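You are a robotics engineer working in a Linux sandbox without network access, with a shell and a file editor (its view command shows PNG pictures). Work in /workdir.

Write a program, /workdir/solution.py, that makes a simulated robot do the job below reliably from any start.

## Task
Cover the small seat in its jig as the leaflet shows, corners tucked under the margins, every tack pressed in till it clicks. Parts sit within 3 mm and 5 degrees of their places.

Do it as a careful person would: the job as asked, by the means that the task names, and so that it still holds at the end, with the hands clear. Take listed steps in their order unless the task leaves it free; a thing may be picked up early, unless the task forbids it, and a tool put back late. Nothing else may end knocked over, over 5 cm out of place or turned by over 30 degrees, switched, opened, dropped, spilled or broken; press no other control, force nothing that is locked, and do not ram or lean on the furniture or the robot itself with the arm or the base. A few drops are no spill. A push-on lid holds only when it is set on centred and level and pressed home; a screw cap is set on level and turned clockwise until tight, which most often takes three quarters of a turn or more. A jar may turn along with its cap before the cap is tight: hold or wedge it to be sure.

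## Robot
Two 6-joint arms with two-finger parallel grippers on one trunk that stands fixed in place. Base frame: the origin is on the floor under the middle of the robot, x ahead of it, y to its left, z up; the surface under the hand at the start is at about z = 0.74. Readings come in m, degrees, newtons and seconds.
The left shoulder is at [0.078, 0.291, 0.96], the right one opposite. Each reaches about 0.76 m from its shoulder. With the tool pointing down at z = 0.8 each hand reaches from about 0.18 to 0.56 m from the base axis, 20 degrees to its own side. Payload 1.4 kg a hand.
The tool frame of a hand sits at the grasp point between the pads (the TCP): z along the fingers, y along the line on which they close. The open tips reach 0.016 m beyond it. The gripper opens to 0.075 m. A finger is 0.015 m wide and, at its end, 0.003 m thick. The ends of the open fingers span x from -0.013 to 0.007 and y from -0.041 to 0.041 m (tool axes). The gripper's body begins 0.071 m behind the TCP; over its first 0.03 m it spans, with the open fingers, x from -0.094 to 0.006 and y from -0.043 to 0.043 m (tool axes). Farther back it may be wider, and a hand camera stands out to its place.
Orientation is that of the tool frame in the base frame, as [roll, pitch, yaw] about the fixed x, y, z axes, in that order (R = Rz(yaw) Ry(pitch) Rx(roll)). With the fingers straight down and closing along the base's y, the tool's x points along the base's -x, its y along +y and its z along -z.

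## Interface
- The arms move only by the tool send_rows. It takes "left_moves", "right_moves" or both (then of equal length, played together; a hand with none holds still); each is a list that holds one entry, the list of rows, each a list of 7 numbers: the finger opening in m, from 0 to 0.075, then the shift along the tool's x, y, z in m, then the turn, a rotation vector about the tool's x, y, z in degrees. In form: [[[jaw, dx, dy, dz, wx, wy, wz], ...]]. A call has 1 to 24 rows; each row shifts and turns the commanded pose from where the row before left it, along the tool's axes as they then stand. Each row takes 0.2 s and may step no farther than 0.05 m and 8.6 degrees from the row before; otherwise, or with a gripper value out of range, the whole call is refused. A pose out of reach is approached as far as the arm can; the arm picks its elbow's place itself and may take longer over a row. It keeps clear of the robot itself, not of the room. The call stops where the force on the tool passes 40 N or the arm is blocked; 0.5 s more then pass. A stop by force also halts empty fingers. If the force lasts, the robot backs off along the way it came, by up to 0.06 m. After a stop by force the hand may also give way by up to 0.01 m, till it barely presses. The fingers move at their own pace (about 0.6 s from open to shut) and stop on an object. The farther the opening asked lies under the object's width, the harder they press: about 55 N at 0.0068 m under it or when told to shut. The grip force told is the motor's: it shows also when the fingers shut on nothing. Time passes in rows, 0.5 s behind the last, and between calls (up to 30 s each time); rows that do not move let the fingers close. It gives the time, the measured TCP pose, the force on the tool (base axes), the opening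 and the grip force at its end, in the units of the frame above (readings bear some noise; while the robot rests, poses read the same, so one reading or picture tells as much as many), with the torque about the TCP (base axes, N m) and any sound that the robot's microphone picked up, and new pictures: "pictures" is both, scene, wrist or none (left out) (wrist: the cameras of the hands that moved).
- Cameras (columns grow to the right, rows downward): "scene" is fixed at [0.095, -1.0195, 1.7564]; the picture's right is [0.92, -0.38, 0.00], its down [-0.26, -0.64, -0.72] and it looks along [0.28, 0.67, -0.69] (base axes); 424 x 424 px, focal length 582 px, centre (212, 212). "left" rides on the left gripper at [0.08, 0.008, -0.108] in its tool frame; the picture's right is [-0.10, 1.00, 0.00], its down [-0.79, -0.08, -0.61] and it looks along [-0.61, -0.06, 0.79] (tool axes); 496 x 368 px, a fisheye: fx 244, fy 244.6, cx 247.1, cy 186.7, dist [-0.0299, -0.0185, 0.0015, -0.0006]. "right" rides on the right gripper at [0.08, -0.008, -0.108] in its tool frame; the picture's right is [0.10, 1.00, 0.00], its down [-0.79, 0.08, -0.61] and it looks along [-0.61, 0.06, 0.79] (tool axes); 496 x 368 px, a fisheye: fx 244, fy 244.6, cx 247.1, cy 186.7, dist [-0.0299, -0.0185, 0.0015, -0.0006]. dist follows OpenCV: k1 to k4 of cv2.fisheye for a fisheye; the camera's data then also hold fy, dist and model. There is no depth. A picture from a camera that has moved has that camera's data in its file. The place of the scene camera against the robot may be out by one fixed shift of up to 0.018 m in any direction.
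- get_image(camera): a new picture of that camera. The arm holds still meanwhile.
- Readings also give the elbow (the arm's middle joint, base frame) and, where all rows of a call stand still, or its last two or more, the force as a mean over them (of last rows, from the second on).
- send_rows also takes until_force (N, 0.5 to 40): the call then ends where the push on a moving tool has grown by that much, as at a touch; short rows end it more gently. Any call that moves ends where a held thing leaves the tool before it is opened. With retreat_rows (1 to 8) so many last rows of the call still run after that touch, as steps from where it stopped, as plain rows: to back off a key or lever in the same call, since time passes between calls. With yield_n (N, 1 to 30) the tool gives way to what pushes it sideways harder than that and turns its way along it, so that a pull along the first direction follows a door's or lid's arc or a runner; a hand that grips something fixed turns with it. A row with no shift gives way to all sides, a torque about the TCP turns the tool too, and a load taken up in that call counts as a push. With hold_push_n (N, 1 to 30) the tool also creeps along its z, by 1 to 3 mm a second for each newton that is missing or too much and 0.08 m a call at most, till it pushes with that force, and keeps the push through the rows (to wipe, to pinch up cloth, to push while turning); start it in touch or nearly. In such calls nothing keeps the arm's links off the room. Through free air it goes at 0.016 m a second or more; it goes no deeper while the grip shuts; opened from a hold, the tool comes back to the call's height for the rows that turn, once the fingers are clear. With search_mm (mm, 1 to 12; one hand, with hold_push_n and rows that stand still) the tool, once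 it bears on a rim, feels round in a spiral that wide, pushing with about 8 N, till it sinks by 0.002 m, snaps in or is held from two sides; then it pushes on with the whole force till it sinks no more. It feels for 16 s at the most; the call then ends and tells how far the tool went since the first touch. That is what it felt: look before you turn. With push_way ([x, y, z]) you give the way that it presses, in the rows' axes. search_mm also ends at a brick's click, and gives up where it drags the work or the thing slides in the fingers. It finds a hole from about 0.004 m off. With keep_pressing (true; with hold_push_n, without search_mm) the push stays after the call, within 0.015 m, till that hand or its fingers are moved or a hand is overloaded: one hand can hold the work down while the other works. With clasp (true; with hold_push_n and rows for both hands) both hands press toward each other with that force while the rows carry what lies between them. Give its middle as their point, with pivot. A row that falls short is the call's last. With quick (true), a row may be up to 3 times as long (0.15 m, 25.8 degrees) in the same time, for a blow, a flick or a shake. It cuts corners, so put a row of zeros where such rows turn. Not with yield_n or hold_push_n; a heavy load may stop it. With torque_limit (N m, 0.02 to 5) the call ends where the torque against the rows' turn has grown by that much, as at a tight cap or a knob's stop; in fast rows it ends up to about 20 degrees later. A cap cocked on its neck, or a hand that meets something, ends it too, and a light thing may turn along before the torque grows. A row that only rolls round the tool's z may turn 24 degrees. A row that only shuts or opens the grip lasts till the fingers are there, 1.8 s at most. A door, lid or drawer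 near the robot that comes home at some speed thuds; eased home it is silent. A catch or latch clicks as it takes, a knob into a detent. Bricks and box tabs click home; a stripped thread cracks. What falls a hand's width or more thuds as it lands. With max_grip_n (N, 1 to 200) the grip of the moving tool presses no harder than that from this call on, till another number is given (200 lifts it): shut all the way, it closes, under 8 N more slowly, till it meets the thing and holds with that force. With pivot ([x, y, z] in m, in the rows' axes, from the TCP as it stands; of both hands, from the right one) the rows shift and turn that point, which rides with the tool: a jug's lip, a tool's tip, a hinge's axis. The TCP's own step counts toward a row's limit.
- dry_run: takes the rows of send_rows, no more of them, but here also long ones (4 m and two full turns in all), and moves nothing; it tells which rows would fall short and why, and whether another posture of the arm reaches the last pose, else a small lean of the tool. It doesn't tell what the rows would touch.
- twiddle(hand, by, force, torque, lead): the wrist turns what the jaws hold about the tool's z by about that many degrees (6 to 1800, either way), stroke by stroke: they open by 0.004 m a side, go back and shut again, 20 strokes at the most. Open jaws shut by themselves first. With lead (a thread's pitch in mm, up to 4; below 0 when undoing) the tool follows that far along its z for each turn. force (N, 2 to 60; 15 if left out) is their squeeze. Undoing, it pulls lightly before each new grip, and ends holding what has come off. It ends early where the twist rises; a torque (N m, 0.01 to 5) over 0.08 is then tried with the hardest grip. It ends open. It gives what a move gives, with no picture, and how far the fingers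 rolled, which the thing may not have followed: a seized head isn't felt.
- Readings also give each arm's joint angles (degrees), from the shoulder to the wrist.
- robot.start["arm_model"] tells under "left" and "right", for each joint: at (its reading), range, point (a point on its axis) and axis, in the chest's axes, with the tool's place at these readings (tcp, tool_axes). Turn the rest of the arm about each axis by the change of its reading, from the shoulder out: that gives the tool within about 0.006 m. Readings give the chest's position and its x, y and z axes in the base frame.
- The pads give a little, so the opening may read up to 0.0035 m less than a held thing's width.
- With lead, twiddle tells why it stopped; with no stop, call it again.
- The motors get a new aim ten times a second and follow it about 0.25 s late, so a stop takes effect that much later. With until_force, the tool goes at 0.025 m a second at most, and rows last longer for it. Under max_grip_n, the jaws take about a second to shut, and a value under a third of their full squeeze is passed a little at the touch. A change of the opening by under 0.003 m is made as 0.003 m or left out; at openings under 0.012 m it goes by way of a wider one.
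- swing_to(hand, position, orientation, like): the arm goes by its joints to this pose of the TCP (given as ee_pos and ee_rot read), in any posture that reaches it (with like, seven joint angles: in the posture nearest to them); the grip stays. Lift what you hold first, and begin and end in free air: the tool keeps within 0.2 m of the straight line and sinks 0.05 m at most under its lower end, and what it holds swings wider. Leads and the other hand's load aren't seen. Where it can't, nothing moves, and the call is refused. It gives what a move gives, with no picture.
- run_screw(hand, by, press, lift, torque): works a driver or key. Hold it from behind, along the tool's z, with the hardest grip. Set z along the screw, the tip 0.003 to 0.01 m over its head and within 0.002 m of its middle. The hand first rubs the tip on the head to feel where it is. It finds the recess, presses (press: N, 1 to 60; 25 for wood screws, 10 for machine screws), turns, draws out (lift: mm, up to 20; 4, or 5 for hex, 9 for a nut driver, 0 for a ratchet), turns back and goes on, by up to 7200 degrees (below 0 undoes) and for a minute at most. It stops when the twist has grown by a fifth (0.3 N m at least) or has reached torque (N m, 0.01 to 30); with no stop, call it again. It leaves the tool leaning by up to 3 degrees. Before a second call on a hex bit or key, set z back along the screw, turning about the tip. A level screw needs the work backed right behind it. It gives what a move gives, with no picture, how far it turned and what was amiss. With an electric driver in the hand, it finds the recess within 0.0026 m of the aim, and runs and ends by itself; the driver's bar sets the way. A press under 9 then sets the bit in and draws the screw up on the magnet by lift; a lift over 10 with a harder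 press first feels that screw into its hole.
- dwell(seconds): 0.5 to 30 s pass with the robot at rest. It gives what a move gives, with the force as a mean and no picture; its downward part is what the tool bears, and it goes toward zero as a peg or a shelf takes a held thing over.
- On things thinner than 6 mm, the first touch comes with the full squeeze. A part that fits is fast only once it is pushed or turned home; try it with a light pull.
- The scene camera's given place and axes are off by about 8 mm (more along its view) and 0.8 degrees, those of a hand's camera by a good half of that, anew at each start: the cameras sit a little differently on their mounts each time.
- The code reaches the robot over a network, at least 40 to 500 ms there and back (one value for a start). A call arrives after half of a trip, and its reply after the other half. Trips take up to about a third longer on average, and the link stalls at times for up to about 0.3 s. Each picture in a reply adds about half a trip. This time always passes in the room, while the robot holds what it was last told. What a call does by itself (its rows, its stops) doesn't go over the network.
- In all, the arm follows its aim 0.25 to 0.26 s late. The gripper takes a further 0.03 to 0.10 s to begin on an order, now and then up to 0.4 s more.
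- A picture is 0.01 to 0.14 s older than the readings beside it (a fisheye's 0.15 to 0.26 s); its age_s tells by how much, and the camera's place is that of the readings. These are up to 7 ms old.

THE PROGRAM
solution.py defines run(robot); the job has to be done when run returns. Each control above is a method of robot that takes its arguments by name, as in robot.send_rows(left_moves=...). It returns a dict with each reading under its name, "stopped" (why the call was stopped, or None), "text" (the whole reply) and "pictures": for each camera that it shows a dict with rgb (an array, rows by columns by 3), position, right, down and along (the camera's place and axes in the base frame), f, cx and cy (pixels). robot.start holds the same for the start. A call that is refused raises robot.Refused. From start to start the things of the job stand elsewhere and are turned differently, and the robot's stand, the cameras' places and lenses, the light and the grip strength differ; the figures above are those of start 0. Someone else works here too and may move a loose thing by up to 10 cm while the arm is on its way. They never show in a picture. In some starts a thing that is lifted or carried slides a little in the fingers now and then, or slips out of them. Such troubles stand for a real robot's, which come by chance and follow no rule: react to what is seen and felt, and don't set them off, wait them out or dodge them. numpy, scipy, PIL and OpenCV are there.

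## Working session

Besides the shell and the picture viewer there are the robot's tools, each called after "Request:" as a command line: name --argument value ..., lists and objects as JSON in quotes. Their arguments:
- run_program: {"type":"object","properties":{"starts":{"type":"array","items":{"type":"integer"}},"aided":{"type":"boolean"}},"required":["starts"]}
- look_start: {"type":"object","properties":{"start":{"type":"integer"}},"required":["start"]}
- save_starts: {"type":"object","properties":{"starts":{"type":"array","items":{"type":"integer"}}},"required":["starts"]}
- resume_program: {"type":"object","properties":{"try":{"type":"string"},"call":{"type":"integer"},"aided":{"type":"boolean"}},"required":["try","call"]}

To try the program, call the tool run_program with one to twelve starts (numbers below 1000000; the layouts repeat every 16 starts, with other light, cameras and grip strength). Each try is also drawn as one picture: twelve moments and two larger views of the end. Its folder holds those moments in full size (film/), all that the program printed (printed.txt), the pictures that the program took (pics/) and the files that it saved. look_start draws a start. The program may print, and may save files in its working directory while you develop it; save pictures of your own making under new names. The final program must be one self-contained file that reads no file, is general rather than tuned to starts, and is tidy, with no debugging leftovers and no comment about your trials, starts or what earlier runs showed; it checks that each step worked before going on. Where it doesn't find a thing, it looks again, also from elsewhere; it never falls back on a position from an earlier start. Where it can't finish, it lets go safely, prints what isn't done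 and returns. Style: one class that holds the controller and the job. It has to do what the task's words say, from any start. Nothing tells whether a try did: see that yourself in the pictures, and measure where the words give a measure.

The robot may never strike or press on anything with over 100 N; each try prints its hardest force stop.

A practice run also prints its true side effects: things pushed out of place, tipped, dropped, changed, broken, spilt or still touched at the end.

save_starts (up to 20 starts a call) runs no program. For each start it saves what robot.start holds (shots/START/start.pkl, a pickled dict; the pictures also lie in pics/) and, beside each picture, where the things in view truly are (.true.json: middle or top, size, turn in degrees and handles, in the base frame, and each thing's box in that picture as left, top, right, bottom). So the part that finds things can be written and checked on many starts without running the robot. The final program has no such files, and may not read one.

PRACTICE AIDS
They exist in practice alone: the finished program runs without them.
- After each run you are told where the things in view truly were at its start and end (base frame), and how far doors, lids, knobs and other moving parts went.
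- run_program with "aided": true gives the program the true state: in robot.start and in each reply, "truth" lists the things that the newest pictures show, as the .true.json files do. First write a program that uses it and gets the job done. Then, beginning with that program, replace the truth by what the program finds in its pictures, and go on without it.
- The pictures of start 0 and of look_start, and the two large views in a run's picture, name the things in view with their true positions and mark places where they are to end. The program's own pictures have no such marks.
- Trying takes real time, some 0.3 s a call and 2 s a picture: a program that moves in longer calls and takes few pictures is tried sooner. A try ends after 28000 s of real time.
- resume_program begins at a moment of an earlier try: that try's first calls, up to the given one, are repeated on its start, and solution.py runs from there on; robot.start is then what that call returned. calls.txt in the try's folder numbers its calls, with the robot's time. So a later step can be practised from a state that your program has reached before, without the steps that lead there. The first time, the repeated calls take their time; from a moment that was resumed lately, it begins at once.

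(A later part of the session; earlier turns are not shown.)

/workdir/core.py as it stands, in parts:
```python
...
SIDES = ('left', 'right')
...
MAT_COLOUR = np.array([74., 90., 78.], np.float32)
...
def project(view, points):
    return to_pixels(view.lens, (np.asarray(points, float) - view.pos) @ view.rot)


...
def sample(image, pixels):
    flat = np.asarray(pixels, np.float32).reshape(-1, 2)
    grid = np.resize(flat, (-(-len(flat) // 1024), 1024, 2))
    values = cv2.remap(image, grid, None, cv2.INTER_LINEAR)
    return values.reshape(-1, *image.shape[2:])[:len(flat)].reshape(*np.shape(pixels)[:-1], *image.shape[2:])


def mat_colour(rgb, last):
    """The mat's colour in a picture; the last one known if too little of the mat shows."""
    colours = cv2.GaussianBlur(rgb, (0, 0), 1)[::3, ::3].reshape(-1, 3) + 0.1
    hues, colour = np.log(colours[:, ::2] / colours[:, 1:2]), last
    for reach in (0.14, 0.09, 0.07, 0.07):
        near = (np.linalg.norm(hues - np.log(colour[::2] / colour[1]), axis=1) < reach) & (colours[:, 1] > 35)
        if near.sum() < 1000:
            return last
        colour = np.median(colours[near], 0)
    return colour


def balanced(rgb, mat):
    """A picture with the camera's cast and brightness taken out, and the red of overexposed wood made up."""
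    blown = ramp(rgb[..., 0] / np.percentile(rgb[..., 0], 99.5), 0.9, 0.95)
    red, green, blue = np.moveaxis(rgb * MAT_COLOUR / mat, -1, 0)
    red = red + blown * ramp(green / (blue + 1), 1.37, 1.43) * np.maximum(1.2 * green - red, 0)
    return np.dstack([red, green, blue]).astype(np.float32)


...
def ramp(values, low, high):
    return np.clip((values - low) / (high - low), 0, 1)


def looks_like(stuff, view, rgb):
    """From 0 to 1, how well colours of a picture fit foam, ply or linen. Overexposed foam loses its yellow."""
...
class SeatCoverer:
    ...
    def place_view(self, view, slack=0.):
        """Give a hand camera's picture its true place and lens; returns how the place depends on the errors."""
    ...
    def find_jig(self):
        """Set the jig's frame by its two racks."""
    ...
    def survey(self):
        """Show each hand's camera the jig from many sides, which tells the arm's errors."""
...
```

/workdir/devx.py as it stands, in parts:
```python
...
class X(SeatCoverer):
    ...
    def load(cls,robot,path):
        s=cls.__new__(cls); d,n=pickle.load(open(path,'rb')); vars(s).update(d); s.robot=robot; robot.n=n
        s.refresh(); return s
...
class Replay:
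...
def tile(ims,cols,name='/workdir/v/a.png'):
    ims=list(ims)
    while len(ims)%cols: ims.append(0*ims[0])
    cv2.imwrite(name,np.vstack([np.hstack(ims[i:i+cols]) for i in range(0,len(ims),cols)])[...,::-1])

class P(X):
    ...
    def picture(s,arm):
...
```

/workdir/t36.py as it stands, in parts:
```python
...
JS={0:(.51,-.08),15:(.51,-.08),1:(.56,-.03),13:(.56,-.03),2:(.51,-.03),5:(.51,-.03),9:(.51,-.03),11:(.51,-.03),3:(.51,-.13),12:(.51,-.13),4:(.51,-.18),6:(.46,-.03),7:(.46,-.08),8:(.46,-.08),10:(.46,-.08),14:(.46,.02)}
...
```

```bash
cd /workdir && cat devx.py; ls runs/051_start2 runs/051_start2/pics | head -80
```

```text
import sys, pickle, os, traceback
sys.path.insert(0,os.environ.get('CORE','/workdir'))
from core import *
np.set_printoptions(precision=4,suppress=True,linewidth=200)
class Rec:
    "records calls"
    def __init__(s,robot):
        s.r=robot; s.start=robot.start; s.Refused=robot.Refused; s.log=[('start',{},robot.start)]; s.n=0; s.truth=robot.start.get('truth')
    def __getattr__(s,name):
        def f(**k):
            r=getattr(s.r,name)(**k); s.n+=1
            s.log.append((name,k,{**r,'text':r['text'][-300:] if r.get('stopped') or r.get('heard') else '','pictures':{c:{**p,'rgb':None} for c,p in (r.get('pictures') or {}).items()}}))
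            if 'truth' in r: s.truth=r['truth']
            if r.get('heard') or r.get('stopped'): say(f'   !{s.n}',r.get('heard'),str(r.get('stopped'))[:100],[l for l in r['text'].split('\n') if l.startswith('stops so')])
            return r
        return f
OUT=None
def say(*a):
    global OUT
    if OUT is None: OUT=open('out.txt','w')
    print(*a,file=OUT,flush=True)
class X(SeatCoverer):
    def tru(s,name):
        return [t for t in s.robot.truth if name in t['name']]
    def loc(s,c): return np.array(c)-s.J()
    def rep(s,arm,tag=''):
        p,R=s.tool(arm); r=s.reply
        extra=[l for l in r['text'].split('\n') if not l.startswith(('left','right','chest','time_s'))]
        say(f'#{s.robot.n}',arm.side[0],tag,'t',round(r['time_s']),'p',np.round(p*1000).astype(int),'w',arm.width,)
    def note(s,arm,tag,*a):
        if tag=='held' and a[0] is not None: a=(np.round(a[0][0]*1000,1),np.degrees(rotvec(a[0][1])).round(1))
        if tag in QUIET: return
        if a and isinstance(a[0],Bag):
            p,R=s.tool(arm) if hasattr(a[0],'width') else (0,np.eye(3))
            h=p+R@a[0].head; ax=R@a[0].axis; s.rep(arm,tag+' '+' '.join(str(x) for x in a[1:])+s.near(h+0.007*ax,ax)); return
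        s.rep(arm,tag+' '+' '.join(str(x) for x in a))
        if tag in ('found',): s.slabs()
    def near(s,p,ax=None):
        if s.robot.truth and s.tru('tack'):
            t=min(s.tru('tack'),key=lambda t:np.linalg.norm(s.loc(t['centre'])-p)); return f" | mid {np.round(p*1000).astype(int)} {round(np.degrees(np.arccos(np.clip(-ax[2],-1,1))))} err {np.round((p-s.loc(t['centre']))*1000,1)} {t['tilt']} |"
        return f" | mid {np.round(p*1000).astype(int)} |"
    def flaps(s): say('   flaps',{t['name'].replace(' linen',''):t['now'] for t in s.tru('linen') if 'now' in t})
    def save(s,name):
        d={k:v for k,v in vars(s).items() if k!='robot'}
        pickle.dump((d,s.robot.n),open(name+'.pkl','wb')); say('CHECKPOINT',name,s.robot.n)
    @classmethod
    def load(cls,robot,path):
        s=cls.__new__(cls); d,n=pickle.load(open(path,'rb')); vars(s).update(d); s.robot=robot; robot.n=n
        s.refresh(); return s
    def refresh(s):
        f=SeatCoverer.__new__(SeatCoverer); f.robot=Bag(start=pickle.load(open('/workdir/shots/0/start.pkl','rb'))); SeatCoverer.__init__(f,f.robot)
        for k,v in vars(f).items():
            if not hasattr(s,k): setattr(s,k,v)
        for a,b in zip(s.corners+s.margins,f.corners+f.margins): a.holes=b.holes
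        for n in ('foam','ply'):
            for k,v in vars(getattr(f,n)).items():
                if k not in ('part','covered'): setattr(getattr(s,n),k,v)
        s.boxes={k:(v if isinstance(v,list) else [v]) for k,v in s.boxes.items() if k not in ('seat','fixtures')}; s.boxes={'fixtures':FIXTURES,**s.boxes}; s.fixtures=FIXTURES
        for n in ('foam','ply'):
            if s.ply.covered: s.boxes.pop(n,None)
        for fl in s.corners+s.margins:
            if not hasattr(fl,'tries'): fl.tries=0
        for n,a in f.arms.items():
            for k,v in vars(a).items():
                if not hasattr(s.arms[n],k): setattr(s.arms[n],k,v)
    def snap(s,side): return s.robot.get_image(camera=side)
    def learn(s,v,m):
        arm=s.arms[v.side]; p0=s.tool(arm)[0]; n=SeatCoverer.learn(s,v,m)
        if VERB[0]: say('   look',v.side,len(m),n,'jump',np.round((s.tool(arm)[0]-p0)*1000,1))
        return n
    def slabs(s):
        if s.robot.truth: say('      truth',[(t['name'][:9],np.round((np.array(t['centre'])-s.J())*1000).tolist(),t['yaw'],t['tilt']) for t in s.tru('foam')+s.tru('ply')],{t['name'].replace(' linen',''):t['now'] for t in s.tru('linen') if abs(t.get('now',-35)+35)>1})
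    def J(s):
        c=np.array([[x,y,0.752] for x in (0.46,0.51,0.56) for y in (0.02,-0.03,-0.08,-0.13,-0.18)])
        return c[np.linalg.norm(c-s.origin,axis=1).argmin()]
VERB=[1]; QUIET={'held','entry','down','corner','pressed','lifted','carried','over'}
def main(robot,f):
    import core,shutil; core.print=say; shutil.copy(core.__file__,'core.py')
    rec=Rec(robot)
    try: f(rec)
    except Exception: say(traceback.format_exc()); print('EXC')
    finally: pickle.dump(rec.log,open('log.pkl','wb'))
def cam_at(s,arm,cam,R):
    return np.array(cam)-R@arm.camera_pos,R

def draw_tacks(s,views,found,name,K=3):
    ims=[]
    for v,ts in zip(views,found):
        for t in ts:
            c=project(v,t.head); x,y=int(c[0]),int(c[1]); r=30
            im=cv2.getRectSubPix(v.rgb,(2*r+1,2*r+1),(x,y)); im=cv2.resize((255*(im/255).clip(0,1)**0.7).astype(np.uint8),None,fx=K,fy=K,interpolation=cv2.INTER_CUBIC)
            e1=unit(np.cross(t.axis,[0.3,0.2,1])); e2=np.cross(t.axis,e1); A=np.linspace(0,2*np.pi,24)[:,None]
            f=lambda P:((project(v,P)-[x-r,y-r]+0.5)*K-0.5).round().astype(np.int32)
            for k in (-1,1):
                for u in f(t.head+k*HEAD_HALF*t.axis+HEAD_RADIUS*(np.cos(A)*e1+np.sin(A)*e2)): cv2.circle(im,tuple(map(int,u)),0,(255,0,0))
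            cv2.polylines(im,[f(t.head+np.outer([HEAD_HALF,PIN_END],t.axis))],False,(255,0,0))
            cv2.putText(im,'%.2f %d %d %d'%(t.score,*(t.head*1000).round()),(0,10),0,0.4,(255,255,0)); ims.append(im)
    while len(ims)%10: ims.append(0*ims[0])
    cv2.imwrite(name,np.vstack([np.hstack(ims[i:i+10]) for i in range(0,len(ims),10)])[...,::-1])

class Replay:
    "plays the replies of a logged run back"
    class Refused(Exception): pass
    def __init__(s,run):
        s.log=pickle.load(open(f'/workdir/runs/{run}/log.pkl','rb')); s.start=s.log[0][2]; s.i=0; s.n=0; s.truth=s.start.get('truth')
        import glob
        P=[p for _,_,r in s.log[1:] for p in (r.get('pictures') or {}).values()]
        F=sorted(glob.glob(f'/workdir/runs/{run}/pics/*.png'),key=lambda f:int(os.path.basename(f).split('_')[0]))
        for p,f in zip(P[::-1],F[::-1]): p['file']=f
    def __getattr__(s,name):
        if name.startswith('__'): raise AttributeError(name)
        def f(**k):
            s.i+=1; s.n+=1
            if s.i>=len(s.log): raise StopIteration
            r=s.log[s.i][2]; s.truth=r.get('truth',s.truth)
            return {**r,'pictures':{c:{**p,'rgb':cv2.imread(p['file'])[...,::-1].copy()} for c,p in (r.get('pictures') or {}).items()}}
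        return f
def show_marks(s,v,marks=None):
    im=(255*(v.rgb/255).clip(0,1)**0.8).astype(np.uint8).copy()
    for m in (v.marks if marks is None else marks): cv2.circle(im,tuple(int(round(u)) for u in m[2]),5,(255,0,0),1)
    return im
def tile(ims,cols,name='/workdir/v/a.png'):
    ims=list(ims)
    while len(ims)%cols: ims.append(0*ims[0])
    cv2.imwrite(name,np.vstack([np.hstack(ims[i:i+cols]) for i in range(0,len(ims),cols)])[...,::-1])

class P(X):
    "plays only the pictures of a logged run back"
    def travel(s,*a,**k): pass
    def send(s,*a,**k): return s.reply
    def picture(s,arm):
        r=s.robot
        while True:
            r.i+=1; r.n=r.i; name,k,rep=r.log[r.i]; s.take(rep); r.truth=rep.get('truth',r.truth)
            nxt=r.log[r.i+1] if r.i+1<len(r.log) else None
            if rep.get('pictures') and not (nxt and nxt[1].get('pictures')): break
        side=list(rep['pictures'])[0]
        p=rep['pictures'][side]
        return s.make_view(s.arms[side],{**p,'rgb':cv2.imread(p['file'])[...,::-1].copy()})
runs/051_start2:
calls.txt
core.py
end.pkl
film
film.png
log.pkl
out.txt
pics
printed.txt
solution.py

runs/051_start2/pics:
000_left.json
000_left.png
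000_right.json
000_right.png
000_scene.json
000_scene.png
005_left.json
005_left.png
009_right.json
009_right.png
013_right.json
013_right.png
016_right.json
016_right.png
018_right.json
018_right.png
021_right.json
021_right.png
023_right.json
023_right.png
026_right.json
026_right.png
028_right.json
028_right.png
031_right.json
031_right.png
033_right.json
033_right.png
037_left.json
037_left.png
040_left.json
040_left.png
042_left.json
042_left.png
045_left.json
045_left.png
047_left.json
047_left.png
050_left.json
050_left.png
052_left.json
052_left.png
055_left.json
055_left.png
057_left.json
057_left.png
060_left.json
060_left.png
065_left.json
065_left.png
067_left.json
067_left.png
071_right.json
071_right.png
076_left.json
076_left.png
078_left.json
078_left.png
080_left.json
080_left.png
085_right.json
085_right.png
```

```bash
cd /workdir && cat > t55.py <<'E'
from devx import *
import glob
ims=[]
for run,names in (('051_start2',['060_left','065_left']),('051_start909',None)):
    fs=sorted(glob.glob(f'runs/{run}/pics/*_left.png'))
    fs=[f'runs/{run}/pics/{n}.png' for n in names] if names else fs[-7:-4]
    print(fs)
    ims+=[cv2.imread(f)[...,::-1] for f in fs]
tile(ims,3)
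E
python t55.py; ls runs/051_start909/pics/*.png | tail -12
```

```text
['runs/051_start2/pics/060_left.png', 'runs/051_start2/pics/065_left.png']
['runs/051_start909/pics/054_left.png', 'runs/051_start909/pics/056_left.png', 'runs/051_start909/pics/061_left.png']
runs/051_start909/pics/046_left.png
runs/051_start909/pics/049_left.png
runs/051_start909/pics/051_left.png
runs/051_start909/pics/054_left.png
runs/051_start909/pics/056_left.png
runs/051_start909/pics/061_left.png
runs/051_start909/pics/064_left.png
runs/051_start909/pics/068_right.png
runs/051_start909/pics/072_left.png
runs/051_start909/pics/075_left.png
runs/051_start909/pics/077_left.png
runs/051_start909/pics/081_right.png
```

View /workdir/v/a.png

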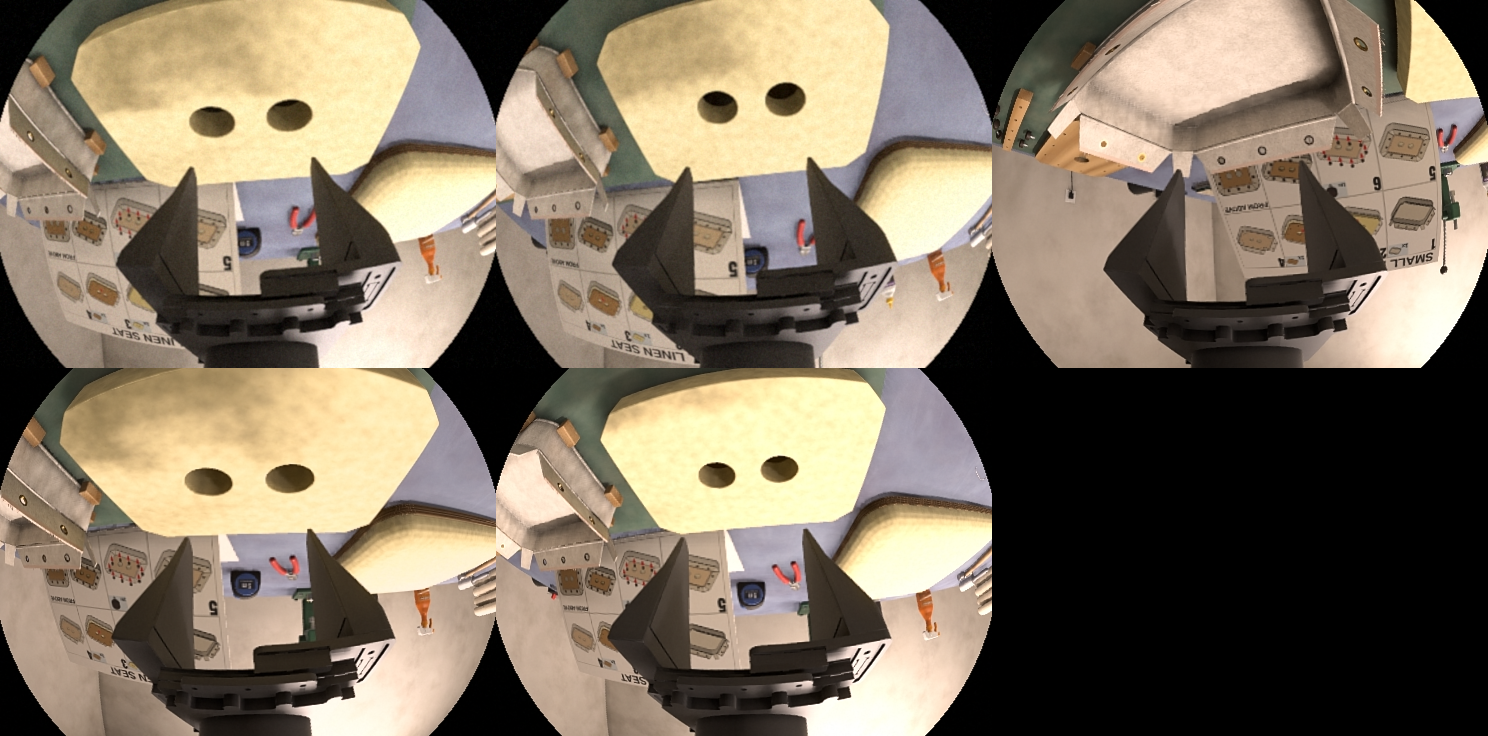

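```bash
cd /workdir && cat t47.py; cat > t56.py <<'E'
"collect raw colours of foam / ply top faces and the mat estimate in every picture before the slab moves"
from devx import *
import devx,glob,json
devx.say=lambda *a:None
run=sys.argv[1]
r=Replay(run); s=P(r); out=[]
s.picture(s.arms['left']) if False else None
class Q(P):
    def make_view(s,arm,pic):
        v=SeatCoverer.make_view(s,arm,pic); v.raw=pic['rgb'].astype(np.float32); v.mat=arm.mat.copy(); v.n=s.robot.i; out.append(v); return v
r=Replay(run); s=Q(r)
try:
    s.find_jig(); s.survey(); s.picture(None); s.picture(None)
except Exception as e: print('exc',repr(e))
res=[]
for v in out:
    s.place_view(v)
    for slab in (s.foam,s.ply):
        P_=slab.home+np.array([(x,y,0) for x in np.linspace(-.06,.06,13) for y in np.linspace(-.08,.08,17) if abs(x)>0.025])
        px=project(v,P_); ok=sample(v.free,px)>0
        if ok.sum()>80 and np.linalg.norm(v.pos-slab.home)<0.3:
            res.append((slab.name,v.n,v.side,v.mat,sample(v.raw,px)[ok],np.percentile(v.raw.reshape(-1,3),99.5,axis=0)))
pickle.dump(res,open(f'v/col_{run}.pkl','wb'))
E
ls -d runs/04[37]* runs/051* | xargs -n1 basename | xargs -P 8 -n1 python t56.py; nproc
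```

```text
import os,sys
run=sys.argv[1]; os.environ['CORE']=f'/workdir/runs/{run}'
from devx import *
import devx,core,copy
core.print=lambda *a:None; devx.say=lambda *a:None; VERB[0]=0
r=Replay(run); ims=[]; out=[]
class Y(X):
    def spot_slab(s,view,slab,around):
        ok=X.spot_slab(s,view,slab,around)
        if slab.name=='ply':
            print(r.n,ok,np.round(view.pos*1000),around)
            if len(ims)<2 or r.n>60 and len(ims)<4: ims.append(show_marks(s,view,[]))
            out.append(dict(view=Bag(**vars(view)),around=around,n=r.n))
        return ok
try:
    s=Y(r); s.find_jig(); s.survey(); s.seat_slab(s.foam); s.seat_slab(s.ply)
except (StopIteration,Trouble): pass
tile(ims,2); pickle.dump(out,open(f'v/ply_{run}.pkl','wb'))
2
```

```bash
cd /workdir && cat > t57.py <<'E'
from devx import *
import glob
for f in sorted(glob.glob('v/col_*.pkl')):
    res=pickle.load(open(f,'rb')); line=f[6:-4].ljust(13)
    for name in ('foam','ply'):
        R=[r for r in res if r[0]==name]
        if not R: continue
        L=np.vstack([np.log(r[4]*MAT_COLOUR/r[3]+4) for r in R]); raw=np.vstack([r[4] for r in R])
        p=lambda x:'/'.join('%.2f'%v for v in np.percentile(x,[5,50,95]))
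        line+=f" {name}: r-g {p(L[:,0]-L[:,1])} g-b {p(L[:,1]-L[:,2])} g {p(L[:,1])} R{np.percentile(raw[:,0],90):.0f}"
    print(line)
E
python t57.py
```

```text
043_start0    foam: r-g 0.02/0.04/0.06 g-b 0.27/0.28/0.36 g 4.84/5.34/5.53 R216 ply: r-g 0.17/0.20/0.24 g-b 0.34/0.37/0.42 g 4.72/4.92/5.13 R152
043_start1    foam: r-g 0.04/0.05/0.07 g-b 0.27/0.28/0.34 g 4.93/5.45/5.65 R204 ply: r-g 0.18/0.21/0.26 g-b 0.36/0.38/0.43 g 4.76/4.96/5.14 R142
043_start2    foam: r-g -0.07/-0.02/0.05 g-b 0.20/0.24/0.34 g 4.83/5.35/5.51 R255 ply: r-g 0.14/0.17/0.21 g-b 0.32/0.37/0.41 g 4.76/4.95/5.23 R224
043_start3    foam: r-g 0.02/0.03/0.05 g-b 0.26/0.28/0.34 g 4.91/5.33/5.50 R229 ply: r-g 0.16/0.19/0.23 g-b 0.34/0.37/0.41 g 4.73/4.91/5.08 R174
043_start4    foam: r-g 0.02/0.03/0.07 g-b 0.26/0.28/0.33 g 5.15/5.47/5.68 R239 ply: r-g 0.16/0.19/0.23 g-b 0.35/0.38/0.42 g 4.81/5.01/5.25 R165
043_start5    foam: r-g 0.02/0.04/0.05 g-b 0.26/0.28/0.32 g 4.94/5.38/5.51 R218 ply: r-g 0.17/0.20/0.24 g-b 0.35/0.37/0.42 g 4.74/4.95/5.14 R148
043_start6    foam: r-g 0.02/0.04/0.05 g-b 0.27/0.29/0.33 g 5.01/5.33/5.46 R214 ply: r-g 0.17/0.20/0.24 g-b 0.34/0.37/0.41 g 4.76/4.92/5.11 R140
043_start7    foam: r-g 0.03/0.04/0.07 g-b 0.27/0.28/0.32 g 5.21/5.47/5.70 R211 ply: r-g 0.16/0.20/0.24 g-b 0.34/0.38/0.42 g 4.81/5.01/5.24 R158
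047_start10   foam: r-g 0.03/0.05/0.07 g-b 0.26/0.28/0.33 g 5.11/5.41/5.58 R215 ply: r-g 0.16/0.20/0.24 g-b 0.34/0.37/0.42 g 4.75/4.92/5.09 R170
047_start11   foam: r-g 0.00/0.02/0.05 g-b 0.24/0.27/0.32 g 5.00/5.36/5.53 R243 ply: r-g 0.15/0.17/0.21 g-b 0.33/0.37/0.41 g 4.75/4.94/5.12 R181
047_start12   foam: r-g 0.03/0.04/0.08 g-b 0.26/0.28/0.36 g 4.70/5.47/5.70 R249 ply: r-g 0.14/0.17/0.22 g-b 0.34/0.37/0.42 g 4.77/4.97/5.15 R181
047_start13   foam: r-g -0.05/0.03/0.07 g-b 0.27/0.28/0.37 g 4.79/5.38/5.60 R255 ply: r-g 0.15/0.19/0.23 g-b 0.35/0.38/0.42 g 4.81/5.03/5.23 R175
047_start14   foam: r-g 0.03/0.04/0.07 g-b 0.27/0.29/0.33 g 4.99/5.45/5.64 R222 ply: r-g 0.16/0.19/0.23 g-b 0.35/0.38/0.42 g 4.80/4.98/5.20 R165
047_start15   foam: r-g 0.01/0.03/0.04 g-b 0.21/0.26/0.28 g 5.31/5.55/5.73 R255 ply: r-g 0.16/0.19/0.23 g-b 0.34/0.37/0.42 g 4.79/5.00/5.21 R166
047_start8    foam: r-g 0.03/0.04/0.06 g-b 0.26/0.28/0.32 g 5.15/5.46/5.74 R244 ply: r-g 0.16/0.19/0.23 g-b 0.34/0.38/0.42 g 4.79/4.98/5.18 R164
047_start9    foam: r-g -0.00/0.01/0.06 g-b 0.14/0.19/0.33 g 4.97/5.38/5.64 R236 ply: r-g 0.15/0.17/0.21 g-b 0.33/0.37/0.41 g 4.78/4.94/5.07 R228
051_start10   foam: r-g 0.02/0.04/0.06 g-b 0.26/0.28/0.31 g 5.26/5.46/5.59 R215 ply: r-g 0.16/0.20/0.23 g-b 0.34/0.37/0.41 g 4.75/4.92/5.10 R171
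051_start15   foam: r-g 0.01/0.03/0.05 g-b 0.20/0.26/0.33 g 5.11/5.39/5.76 R255 ply: r-g 0.16/0.19/0.23 g-b 0.33/0.37/0.42 g 4.80/5.01/5.25 R167
051_start2    foam: r-g -0.22/-0.04/0.00 g-b 0.11/0.22/0.26 g 4.31/5.32/5.51 R255 ply: r-g 0.13/0.17/0.21 g-b 0.33/0.37/0.41 g 4.76/4.96/5.25 R224
051_start3    foam: r-g 0.02/0.03/0.05 g-b 0.26/0.28/0.34 g 4.97/5.34/5.50 R228 ply: r-g 0.16/0.19/0.23 g-b 0.34/0.37/0.41 g 4.73/4.91/5.08 R174
051_start9    foam: r-g -0.01/0.01/0.06 g-b 0.14/0.19/0.32 g 4.93/5.38/5.65 R236 ply: r-g 0.14/0.17/0.20 g-b 0.33/0.37/0.41 g 4.78/4.94/5.07 R228
051_start904  foam: r-g -0.02/-0.00/0.08 g-b 0.22/0.25/0.36 g 4.68/5.41/5.58 R240 ply: r-g 0.14/0.17/0.21 g-b 0.34/0.37/0.42 g 4.79/4.95/5.08 R189
051_start909  foam: r-g -0.30/-0.11/0.00 g-b 0.11/0.21/0.28 g 4.49/5.23/5.63 R255 ply: r-g 0.15/0.17/0.20 g-b 0.33/0.37/0.42 g 4.82/5.03/5.18 R221
051_start913  foam: r-g -0.02/0.00/0.06 g-b 0.10/0.17/0.34 g 4.75/5.34/5.67 R254 ply: r-g 0.14/0.17/0.20 g-b 0.32/0.36/0.42 g 4.78/4.95/5.08 R208
```

```bash
cd /workdir && python - <<'E'
from devx import *
for run in ('051_start2','051_start909','043_start2'):
    print(run)
    for r in pickle.load(open(f'v/col_{run}.pkl','rb')):
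        if r[0]=='foam': print(r[1],r[2],r[3].round(),np.median(r[4],0).round(),r[5].round())
E
cat > t58.py <<'E'
from devx import *
import glob
for run in sys.argv[1:]:
  for side in SIDES:
    m=MAT_COLOUR; out=[]
    for f in sorted(glob.glob(f'runs/{run}/pics/*_{side}.png'),key=lambda f:int(os.path.basename(f).split('_')[0]))[:16]:
        m=mat_colour(cv2.imread(f)[...,::-1].astype(np.float32),m); out.append('%d,%d,%d'%tuple(m))
    print(run,side,' '.join(out))
E
python t58.py 051_start2 051_start909 043_start2
```

```text
051_start2
29 left [85. 92. 77.] [255. 238. 182.] [255. 255. 232.]
33 left [87. 94. 80.] [231. 209. 159.] [244. 226. 210.]
35 left [ 96. 106.  89.] [253. 230. 175.] [255. 237. 195.]
37 left [71. 77. 64.] [229. 207. 158.] [241. 226. 203.]
41 left [ 96. 104.  87.] [254. 238. 182.] [255. 245. 209.]
47 left [254. 235. 178.] [253. 229. 173.] [255. 255. 233.]
51 left [253. 229. 173.] [254. 231. 175.] [255. 255. 226.]
051_start909
28 left [74. 90. 78.] [255. 254. 196.] [255. 255. 239.]
32 left [119. 125. 105.] [255. 255. 207.] [255. 255. 251.]
34 left [102. 109.  90.] [255. 242. 187.] [255. 248. 214.]
36 left [76. 79. 65.] [255. 241. 184.] [255. 254. 235.]
38 left [92. 98. 81.] [255. 235. 181.] [255. 240. 199.]
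44 left [255. 234. 178.] [255. 228. 169.] [255. 252. 237.]
48 left [255. 234. 178.] [255. 253. 194.] [255. 255. 248.]
50 left [157. 134. 115.] [255. 242. 182.] [255. 255. 228.]
043_start2
29 left [85. 92. 77.] [255. 238. 182.] [255. 255. 232.]
33 left [87. 94. 80.] [231. 209. 159.] [244. 226. 210.]
35 left [ 96. 107.  90.] [253. 229. 175.] [255. 237. 194.]
37 left [72. 77. 64.] [229. 207. 157.] [241. 226. 203.]
41 left [ 96. 104.  87.] [255. 238. 181.] [255. 245. 209.]
47 left [83. 92. 77.] [253. 229. 171.] [255. 255. 233.]
52 left [83. 92. 77.] [182. 158. 111.] [246. 231. 208.]
051_start2 left 100,110,93 95,105,88 84,92,77 89,98,83 86,93,79 96,105,89 71,77,63 82,90,75 95,104,87 83,91,76 67,71,58 253,234,177 252,229,172 250,225,170 245,221,167 224,196,141
051_start2 right 101,109,90 107,116,97 91,101,84 98,107,89 97,108,90 101,111,92 74,78,65 81,88,72 89,96,81 94,102,85 94,102,85 113,123,104 74,80,66
051_start909 left 74,90,78 74,90,78 74,90,78 89,95,79 119,125,104 101,108,90 75,79,65 91,98,81 80,85,71 80,85,71 254,233,177 254,233,177 156,134,114 170,148,130 177,154,135 167,146,127
051_start909 right 80,92,81 90,104,91 74,87,76 80,94,82 83,97,85 81,94,83 71,83,73 71,82,71 93,108,94 83,97,86 83,97,86 105,124,109 105,124,109
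043_start2 left 100,110,93 95,105,88 85,92,77 89,98,82 86,93,79 96,106,89 71,77,63 82,90,76 95,103,87 83,91,76 83,91,76 83,91,76 83,91,76 254,245,189 245,223,170 205,176,125
043_start2 right 101,109,90 107,116,97 91,101,84 98,107,89 97,108,90 102,111,93 75,80,65 82,88,72 89,96,80 93,100,83 93,100,83
```

```bash
cd /workdir && cat > t59.py <<'E'
from devx import *
from t36 import JS
import glob,core
rows=[]
for d in sorted(glob.glob('shots/*'),key=lambda d:int(d[6:])):
    n=int(d[6:]); st=pickle.load(open(d+'/start.pkl','rb'))
    s=SeatCoverer(Bag(start=st)); s.origin=np.r_[JS[n%16],0.752]
    for side,arm in s.arms.items():
        pic=st['pictures'][side]; v=s.make_view(arm,pic); rgb=cv2.GaussianBlur(pic['rgb'].astype(np.float32),(0,0),1)
        pts=np.array([(x,y,0) for x in np.arange(-0.19,-0.14,0.005) for y in np.arange(-0.17,0.17,0.005)])
        px=project(v,pts); ok=sample(v.free,px)>0
        c=np.median(sample(rgb,px)[ok],0) if ok.sum()>20 else np.full(3,np.nan)
        rows.append((n,side,c,pic['rgb']))
pickle.dump(rows,open('v/mat.pkl','wb'))
H=np.array([np.log(r[2][::2]/r[2][1]) for r in rows]); G=np.array([r[2][1] for r in rows])
print(len(rows),np.isnan(G).sum(),np.nanpercentile(H,[0,5,50,95,100],axis=0),np.nanpercentile(G,[0,5,50,95,100]))
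E
python t59.py
cat > t60.py <<'E'
from devx import *
rows=pickle.load(open('v/mat.pkl','rb')); bad=0
for n,side,c,rgb in rows:
    m=mat_colour(rgb.astype(np.float32),MAT_COLOUR)
    e=np.linalg.norm(np.log(m[::2]/m[1])-np.log(c[::2]/c[1]))
    if e>0.04: bad+=1; print(n,side,c.round(),m.round(),round(e,2))
print(bad)
E
python t60.py
```

```text
152 0 [[-0.2714 -0.2573]
 [-0.256  -0.2221]
 [-0.1943 -0.1527]
 [-0.1129 -0.0866]
 [-0.0492 -0.0454]] [ 52.6059  67.3873  92.7749 115.9841 146.6809]
7 left [47. 54. 44.] [67. 83. 70.] 0.09
8 left [59. 68. 57.] [76. 91. 80.] 0.05
12 left [61. 73. 62.] [78. 98. 85.] 0.05
904 left [55. 61. 49.] [ 91. 103.  87.] 0.05
909 left [80. 84. 67.] [74. 90. 78.] 0.17
919 left [61. 66. 51.] [74. 84. 67.] 0.06
920 left [77. 90. 79.] [ 98. 120. 107.] 0.05
935 left [47. 53. 42.] [67. 81. 68.] 0.09
949 right [74. 83. 70.] [84. 98. 85.] 0.05
951 left [56. 67. 56.] [68. 86. 75.] 0.06
10
```

```bash
cd /workdir && python - <<'E'
s=open('core.py').read()
old=s[s.index('def mat_colour'):s.index('def balanced')]
new='''def mat_colour(rgb, last):
    """The dark green mat's colour in a picture; the last one known if too little of the mat shows."""
    colours = cv2.GaussianBlur(rgb, (0, 0), 1)[::3, ::3].reshape(-1, 3) + 0.1
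    colours = colours[(colours.argmax(1) == 1) & (colours[:, 1] > 35) & (colours[:, 1] < 165)]
    hues, colour = np.log(colours[:, ::2] / colours[:, 1:2]), last
    for reach in (0.2, 0.09, 0.07, 0.07):
        near = np.linalg.norm(hues - np.log(colour[::2] / colour[1]), axis=1) < reach
        if near.sum() < 1000:
            return last
        colour = np.median(colours[near], 0)
    return colour


'''
open('core.py','w').write(s.replace(old,new))
E
python t60.py
cat > t58.py <<'E'
from devx import *
import glob
for d in sorted(sum((glob.glob(f'runs/{r}*') for r in sys.argv[1:]),[])):
  line=d[5:].ljust(13)
  for side in SIDES:
    m=MAT_COLOUR; out=[]
    for f in sorted(glob.glob(f'{d}/pics/*_{side}.png'),key=lambda f:int(os.path.basename(f).split('_')[0])):
        m=mat_colour(cv2.imread(f)[...,::-1].astype(np.float32),m); out.append(m)
    out=np.array(out); H=np.log(out[:,::2]/out[:,1:2]); D=H-np.median(H,0)
    line+=f' {side[0]} n{len(out)} hue {np.median(H,0).round(2)} dev {D.min(0).round(2)} {D.max(0).round(2)} G {out[:,1].min():.0f}-{out[:,1].max():.0f}'
  print(line,flush=True)
E
python t58.py 043 047 051
```

```text
7 left [47. 54. 44.] [67. 83. 70.] 0.09
8 left [59. 68. 57.] [76. 91. 80.] 0.05
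12 left [61. 73. 62.] [78. 98. 85.] 0.05
904 left [55. 61. 49.] [ 91. 103.  87.] 0.05
909 left [80. 84. 67.] [107. 115.  96.] 0.04
919 left [61. 66. 51.] [74. 84. 67.] 0.06
920 left [77. 90. 79.] [ 98. 120. 107.] 0.05
935 left [47. 53. 42.] [67. 81. 68.] 0.09
949 right [74. 83. 70.] [84. 98. 85.] 0.05
951 left [56. 67. 56.] [68. 86. 75.] 0.06
956 right [ 79. 100.  92.] [74. 90. 78.] 0.07
11
043_start0    l n50 hue [-0.19 -0.12] dev [-0.02 -0.02] [0.18 0.05] G 70-124 r n69 hue [-0.17 -0.18] dev [-0.02 -0.02] [0.03 0.02] G 60-94
043_start1    l n50 hue [-0.2  -0.15] dev [-0.01 -0.01] [0.04 0.01] G 62-101 r n62 hue [-0.21 -0.16] dev [-0.02 -0.01] [0.02 0.01] G 59-86
043_start2    l n20 hue [-0.08 -0.18] dev [-0.02 -0.02] [0.02 0.01] G 76-111 r n11 hue [-0.08 -0.18] dev [-0.02 -0.02] [0.02 0.  ] G 81-117
043_start3    l n17 hue [-0.18 -0.15] dev [-0.02 -0.01] [0.01 0.01] G 81-98 r n33 hue [-0.16 -0.14] dev [-0.01 -0.02] [0.01 0.01] G 74-117
043_start4    l n38 hue [-0.18 -0.16] dev [-0.02 -0.01] [0.01 0.01] G 67-115 r n84 hue [-0.17 -0.19] dev [-0.02 -0.01] [0.02 0.01] G 64-104
043_start5    l n62 hue [-0.19 -0.13] dev [-0.02 -0.02] [0.02 0.01] G 75-118 r n69 hue [-0.24 -0.12] dev [-0.02 -0.02] [0.22 0.05] G 57-131
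043_start6    l n58 hue [-0.2  -0.08] dev [-0.02 -0.01] [0.02 0.01] G 80-112 r n64 hue [-0.22 -0.07] dev [-0.02 -0.01] [0.01 0.01] G 63-103
043_start7    l n57 hue [-0.2  -0.17] dev [-0.03 -0.02] [0.02 0.01] G 57-105 r n79 hue [-0.22 -0.15] dev [-0.02 -0.03] [0.02 0.01] G 58-102
047_start10   l n16 hue [-0.23 -0.13] dev [-0.01 -0.01] [0.01 0.01] G 69-99 r n18 hue [-0.25 -0.08] dev [-0.02 -0.01] [0.   0.01] G 62-115
047_start11   l n65 hue [-0.18 -0.13] dev [-0.01 -0.01] [0.01 0.01] G 86-132 r n59 hue [-0.21 -0.14] dev [-0.01 -0.01] [0.04 0.01] G 81-126
047_start12   l n69 hue [-0.21 -0.14] dev [-0.02 -0.02] [0.03 0.02] G 57-128 r n131 hue [-0.18 -0.19] dev [-0.03 -0.01] [0.02 0.01] G 70-118
047_start13   l n45 hue [-0.12 -0.19] dev [-0.01 -0.01] [0.02 0.01] G 80-118 r n69 hue [-0.14 -0.17] dev [-0.01 -0.01] [0.02 0.01] G 56-105
047_start14   l n66 hue [-0.19 -0.13] dev [-0.01 -0.02] [0.03 0.01] G 65-107 r n60 hue [-0.19 -0.13] dev [-0.01 -0.01] [0.03 0.01] G 63-119
047_start15   l n18 hue [-0.22 -0.14] dev [-0.02 -0.01] [0.01 0.01] G 70-127 r n24 hue [-0.27 -0.14] dev [-0.03 -0.02] [0.01 0.  ] G 51-125
047_start8    l n48 hue [-0.19 -0.14] dev [-0.02 -0.02] [0.02 0.01] G 61-118 r n79 hue [-0.2  -0.14] dev [-0.02 -0.01] [0.02 0.01] G 65-120
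047_start9    l n94 hue [-0.18 -0.17] dev [-0.02 -0.02] [0.03 0.01] G 68-135 r n87 hue [-0.11 -0.19] dev [-0.01 -0.01] [0.02 0.01] G 86-138
051_start10   l n54 hue [-0.22 -0.12] dev [-0.02 -0.02] [0.21 0.05] G 69-134 r n70 hue [-0.26 -0.08] dev [-0.02 -0.01] [0.02 0.01] G 73-119
051_start15   l n41 hue [-0.22 -0.14] dev [-0.02 -0.02] [0.02 0.01] G 69-138 r n81 hue [-0.28 -0.14] dev [-0.02 -0.02] [0.02 0.01] G 64-131
051_start2    l n17 hue [-0.09 -0.18] dev [-0.02 -0.03] [0.02 0.01] G 72-111 r n13 hue [-0.08 -0.18] dev [-0.02 -0.02] [0.01 0.01] G 80-124
051_start3    l n35 hue [-0.18 -0.15] dev [-0.02 -0.02] [0.01 0.01] G 81-113 r n84 hue [-0.16 -0.14] dev [-0.02 -0.02] [0.02 0.01] G 74-115
051_start9    l n57 hue [-0.18 -0.17] dev [-0.02 -0.02] [0.02 0.01] G 67-128 r n64 hue [-0.11 -0.19] dev [-0.02 -0.02] [0.02 0.01] G 85-144
051_start904  l n42 hue [-0.13 -0.19] dev [-0.02 -0.01] [0.02 0.01] G 75-118 r n89 hue [-0.17 -0.16] dev [-0.03 -0.04] [0.02 0.01] G 50-129
051_start909  l n16 hue [-0.07 -0.19] dev [-0.01 -0.01] [0.02 0.02] G 75-117 r n13 hue [-0.15 -0.13] dev [-0.01 -0.01] [0.01 0.01] G 82-124
051_start913  l n51 hue [-0.22 -0.16] dev [-0.03 -0.01] [0.02 0.01] G 80-153 r n75 hue [-0.15 -0.21] dev [-0.02 -0.01] [0.03 0.01] G 90-125
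```

```bash
cd /workdir && python - <<'E'
s=open('core.py').read()
old=s[s.index('def mat_colour'):s.index('def balanced')]
new='''def mat_colour(rgb, last):
    """The mat's colour in a picture: at first the commonest dark green, later what is near the last one known."""
    colours = cv2.GaussianBlur(rgb, (0, 0), 1)[::3, ::3].reshape(-1, 3) + 0.1
    colours = colours[(colours[:, 1] > 35) & (colours[:, 1] < 165)]
    hues, hue = np.log(colours[:, ::2] / colours[:, 1:2]), np.log(last[::2] / last[1])
    if last is MAT_COLOUR:
        counts = cv2.GaussianBlur(np.histogram2d(*hues.T, bins=38, range=[(-0.4, -0.02)] * 2)[0], (0, 0), 2)
        hue = 0.01 * np.array(np.unravel_index(counts.argmax(), counts.shape)) - 0.395
    near = np.linalg.norm(hues - hue, axis=1) < 0.06
    return np.median(colours[near], 0) if near.sum() > 600 else last


'''
open('core.py','w').write(s.replace(old,new))
E
python t60.py; python t58.py 043 047 051 | cut -c1-140
```

```text
5 right [66. 81. 70.] [114. 117. 108.] 0.19
7 left [47. 54. 44.] [67. 83. 70.] 0.08
8 left [59. 68. 57.] [76. 92. 80.] 0.06
10 right [73. 96. 89.] [113. 117. 113.] 0.23
12 left [61. 73. 62.] [79. 99. 86.] 0.05
15 left [ 86. 111.  97.] [50. 53. 51.] 0.24
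15 right [67. 88. 77.] [114. 120. 110.] 0.22
900 right [ 96. 119. 105.] [59. 62. 62.] 0.21
903 left [51. 63. 55.] [115. 117. 109.] 0.21
904 left [55. 61. 49.] [ 92. 104.  87.] 0.05
908 left [69. 88. 82.] [107. 110. 107.] 0.23
910 left [76. 99. 90.] [95. 98. 94.] 0.23
911 right [ 80. 100.  89.] [119. 121. 111.] 0.21
915 left [78. 99. 86.] [45. 46. 44.] 0.25
915 right [ 83. 104.  91.] [56. 58. 57.] 0.22
917 left [72. 90. 80.] [50. 51. 50.] 0.22
917 right [ 90. 116. 102.] [63. 66. 62.] 0.23
919 left [61. 66. 51.] [74. 84. 67.] 0.06
920 left [77. 90. 79.] [ 98. 120. 108.] 0.05
923 right [62. 81. 73.] [105. 108. 103.] 0.24
925 right [119. 147. 127.] [46. 47. 45.] 0.2
932 left [ 84. 109.  93.] [51. 53. 51.] 0.23
934 right [66. 87. 78.] [103. 105.  99.] 0.25
935 left [47. 53. 42.] [68. 82. 68.] 0.09
941 left [59. 75. 68.] [125. 128. 125.] 0.23
941 right [ 82. 107. 102.] [122. 126. 125.] 0.22
942 left [73. 95. 83.] [115. 117. 108.] 0.25
942 right [63. 81. 74.] [100. 102.  98.] 0.23
949 right [74. 83. 70.] [84. 99. 85.] 0.05
951 left [56. 67. 56.] [68. 86. 75.] 0.06
956 left [68. 84. 74.] [91. 94. 91.] 0.2
956 right [ 79. 100.  92.] [112. 114. 109.] 0.21
32
043_start0    l n50 hue [-0.19 -0.12] dev [-0.02 -0.03] [0.01 0.01] G 71-109 r n69 hue [-0.17 -0.18] dev [-0.02 -0.02] [0.02 0.02] G 62-94
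043_start1    l n50 hue [-0.2  -0.15] dev [-0.01 -0.01] [0.03 0.01] G 60-101 r n62 hue [-0.21 -0.16] dev [-0.02 -0.01] [0.02 0.02] G 60-98
043_start2    l n20 hue [-0.08 -0.18] dev [-0.02 -0.03] [0.02 0.02] G 66-111 r n11 hue [-0.08 -0.18] dev [-0.02 -0.01] [0.01 0.01] G 91-119
043_start3    l n17 hue [-0.17 -0.16] dev [-0.02 -0.02] [0.01 0.02] G 73-98 r n33 hue [-0.16 -0.14] dev [-0.01 -0.02] [0.01 0.01] G 75-117
043_start4    l n38 hue [-0.18 -0.16] dev [-0.02 -0.02] [0.01 0.01] G 64-115 r n84 hue [-0.17 -0.19] dev [-0.02 -0.01] [0.02 0.02] G 66-117
043_start5    l n62 hue [-0.19 -0.13] dev [-0.02 -0.03] [0.02 0.01] G 66-118 r n69 hue [-0.02 -0.08] dev [-0.02 -0.02] [0.01 0.04] G 48-149
043_start6    l n58 hue [-0.2  -0.08] dev [-0.02 -0.02] [0.02 0.01] G 80-112 r n64 hue [-0.22 -0.07] dev [-0.02 -0.01] [0.02 0.02] G 60-103
043_start7    l n57 hue [-0.2  -0.17] dev [-0.02 -0.01] [0.02 0.01] G 59-106 r n79 hue [-0.21 -0.15] dev [-0.02 -0.01] [0.02 0.01] G 62-102
047_start10   l n16 hue [-0.22 -0.13] dev [-0.01 -0.02] [0.01 0.01] G 67-99 r n18 hue [-0.04 -0.04] dev [-0.   -0.02] [0.01 0.01] G 91-128
047_start11   l n65 hue [-0.18 -0.13] dev [-0.01 -0.02] [0.02 0.01] G 82-131 r n59 hue [-0.2  -0.14] dev [-0.01 -0.01] [0.03 0.01] G 77-126
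047_start12   l n69 hue [-0.21 -0.14] dev [-0.02 -0.03] [0.03 0.02] G 58-131 r n131 hue [-0.18 -0.19] dev [-0.02 -0.01] [0.04 0.01] G 74-118
047_start13   l n45 hue [-0.12 -0.19] dev [-0.01 -0.02] [0.02 0.01] G 70-118 r n69 hue [-0.14 -0.17] dev [-0.01 -0.01] [0.02 0.01] G 63-105
047_start14   l n66 hue [-0.19 -0.13] dev [-0.01 -0.02] [0.03 0.01] G 63-107 r n60 hue [-0.19 -0.12] dev [-0.02 -0.01] [0.02 0.01] G 65-123
047_start15   l n18 hue [-0.01 -0.1 ] dev [-0.03 -0.01] [0.   0.08] G 53-147 r n24 hue [-0.05 -0.09] dev [-0.   -0.01] [0.01 0.01] G 100-139
047_start8    l n48 hue [-0.18 -0.14] dev [-0.03 -0.03] [0.01 0.01] G 63-118 r n79 hue [-0.2  -0.14] dev [-0.02 -0.01] [0.02 0.01] G 68-120
047_start9    l n94 hue [-0.18 -0.17] dev [-0.02 -0.02] [0.02 0.01] G 73-140 r n87 hue [-0.11 -0.19] dev [-0.01 -0.01] [0.02 0.01] G 92-139
051_start10   l n54 hue [-0.22 -0.12] dev [-0.02 -0.02] [0.02 0.01] G 66-103 r n70 hue [-0.04 -0.04] dev [-0.03 -0.02] [0.02 0.02] G 60-138
051_start15   l n41 hue [-0.02 -0.08] dev [-0.03 -0.03] [0.01 0.06] G 41-149 r n81 hue [-0.06 -0.09] dev [-0.04 -0.04] [0.01 0.04] G 43-142
051_start2    l n17 hue [-0.09 -0.18] dev [-0.02 -0.02] [0.02 0.01] G 73-111 r n13 hue [-0.08 -0.18] dev [-0.02 -0.01] [0.01 0.01] G 83-124
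051_start3    l n35 hue [-0.18 -0.15] dev [-0.02 -0.03] [0.01 0.01] G 74-113 r n84 hue [-0.16 -0.14] dev [-0.02 -0.01] [0.02 0.01] G 75-115
051_start9    l n57 hue [-0.18 -0.17] dev [-0.02 -0.01] [0.02 0.01] G 74-128 r n64 hue [-0.11 -0.19] dev [-0.02 -0.01] [0.02 0.01] G 93-148
051_start904  l n42 hue [-0.13 -0.18] dev [-0.02 -0.01] [0.02 0.01] G 76-118 r n89 hue [-0.17 -0.16] dev [-0.02 -0.02] [0.02 0.01] G 56-129
051_start909  l n16 hue [-0.06 -0.19] dev [-0.01 -0.03] [0.02 0.01] G 64-118 r n13 hue [-0.15 -0.13] dev [-0.01 -0.01] [0.01 0.01] G 81-124
051_start913  l n51 hue [-0.22 -0.16] dev [-0.02 -0.01] [0.01 0.01] G 86-155 r n75 hue [-0.15 -0.21] dev [-0.03 -0.01] [0.03 0.01] G 91-124
```

```bash
cd /workdir && python - <<'E'
s=open('core.py').read()
old=s[s.index('def mat_colour'):s.index('def balanced')]
new='''def mat_colour(rgb, last):
    """The mat's colour in a picture: at first the greenest common dark colour, later what is near the last one known."""
    colours = cv2.GaussianBlur(rgb, (0, 0), 1)[::3, ::3].reshape(-1, 3) + 0.1
    colours = colours[(colours[:, 1] > 35) & (colours[:, 1] < 165)]
    hues, hue = np.log(colours[:, ::2] / colours[:, 1:2]), np.log(last[::2] / last[1])
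    if last is MAT_COLOUR:
        greenness = np.exp(-np.maximum(hues.sum(1), -0.33) / 0.06)
        counts = np.histogram2d(*hues.T, bins=38, range=[(-0.4, -0.02)] * 2, weights=greenness)[0]
        hue = 0.01 * np.array(np.unravel_index(cv2.GaussianBlur(counts, (0, 0), 2).argmax(), counts.shape)) - 0.395
    near = np.linalg.norm(hues - hue, axis=1) < 0.06
    return np.median(colours[near], 0) if near.sum() > 600 else last


'''
open('core.py','w').write(s.replace(old,new))
E
python t60.py; python t58.py 043 047 051 | cut -c1-140 | awk '{print}' | sed 's/  */ /g' | grep -E '0\.0[5-9]\]? ?\]? G|dev [^G]*0\.[1-9]'; echo done
```

```text
7 left [47. 54. 44.] [67. 83. 70.] 0.08
8 left [59. 68. 57.] [76. 92. 80.] 0.06
12 left [61. 73. 62.] [79. 99. 86.] 0.05
904 left [55. 61. 49.] [ 92. 104.  87.] 0.05
909 left [80. 84. 67.] [108. 116.  96.] 0.04
919 left [61. 66. 51.] [74. 84. 67.] 0.06
920 left [77. 90. 79.] [ 98. 120. 108.] 0.05
935 left [47. 53. 42.] [68. 82. 68.] 0.09
949 right [74. 83. 70.] [84. 99. 85.] 0.05
951 left [56. 67. 56.] [68. 85. 75.] 0.06
10
done
```

```bash
cd /workdir && python - <<'E'
s=open('core.py').read()
old="    red = red + blown * ramp(green / (blue + 1), 1.37, 1.43) * np.maximum(1.2 * green - red, 0)\n"
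new="    red = red + blown * np.maximum((1.02 + 0.18 * ramp(green / (blue + 1), 1.37, 1.43)) * green - red, 0)\n"
assert old in s
s=s.replace(old,new).replace("and the red of overexposed wood made up","and the red of what is overexposed made up")
open('core.py','w').write(s)
s=open('t56.py').read()
s=s.replace("res.append((slab.name,v.n,v.side,v.mat,sample(v.raw,px)[ok],np.percentile(v.raw.reshape(-1,3),99.5,axis=0)))","res.append((slab.name,v.n,looks_like(slab.name,v,sample(v.rgb,px)[ok]).mean(),looks_like('ply' if slab.name=='foam' else 'foam',v,sample(v.rgb,px)[ok]).mean()))")
s=s[:s.index('pickle.dump')]+"print(run,*[f\"{n} min {min(r[2] for r in res if r[0]==n):.2f} other {max(r[3] for r in res if r[0]==n):.2f}\" for n in ('foam','ply')])\n"
open('t56.py','w').write(s)
E
ls -d runs/04[37]* runs/051* | xargs -n1 basename | xargs -P 2 -n1 python t56.py
```

```text
043_start1 foam min 1.00 other 0.00 ply min 1.00 other 0.00
043_start0 foam min 1.00 other 0.00 ply min 0.99 other 0.02
043_start2 foam min 1.00 other 0.00 ply min 0.98 other 0.18
043_start3 foam min 1.00 other 0.00 ply min 0.99 other 0.06
043_start5 foam min 1.00 other 0.00 ply min 1.00 other 0.02
043_start4 foam min 1.00 other 0.00 ply min 0.99 other 0.06
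043_start6 foam min 1.00 other 0.00 ply min 1.00 other 0.00
043_start7 foam min 1.00 other 0.00 ply min 1.00 other 0.05
047_start10 foam min 1.00 other 0.00 ply min 1.00 other 0.04
047_start11 foam min 1.00 other 0.00 ply min 0.97 other 0.20
047_start12 foam min 1.00 other 0.01 ply min 0.97 other 0.22
047_start13 foam min 1.00 other 0.00 ply min 1.00 other 0.11
047_start14 foam min 1.00 other 0.00 ply min 1.00 other 0.08
047_start15 foam min 0.97 other 0.00 ply min 0.99 other 0.04
047_start8 foam min 1.00 other 0.00 ply min 1.00 other 0.08
047_start9 foam min 0.99 other 0.00 ply min 0.95 other 0.23
051_start10 foam min 1.00 other 0.00 ply min 1.00 other 0.03
051_start15 foam min 1.00 other 0.00 ply min 0.99 other 0.06
051_start2 foam min 1.00 other 0.00 ply min 0.97 other 0.23
051_start3 foam min 1.00 other 0.00 ply min 0.99 other 0.08
051_start9 foam min 1.00 other 0.00 ply min 0.95 other 0.26
051_start904 foam min 1.00 other 0.02 ply min 0.97 other 0.29
051_start909 foam min 0.95 other 0.00 ply min 0.97 other 0.21
051_start913 foam min 0.99 other 0.01 ply min 0.93 other 0.25
```

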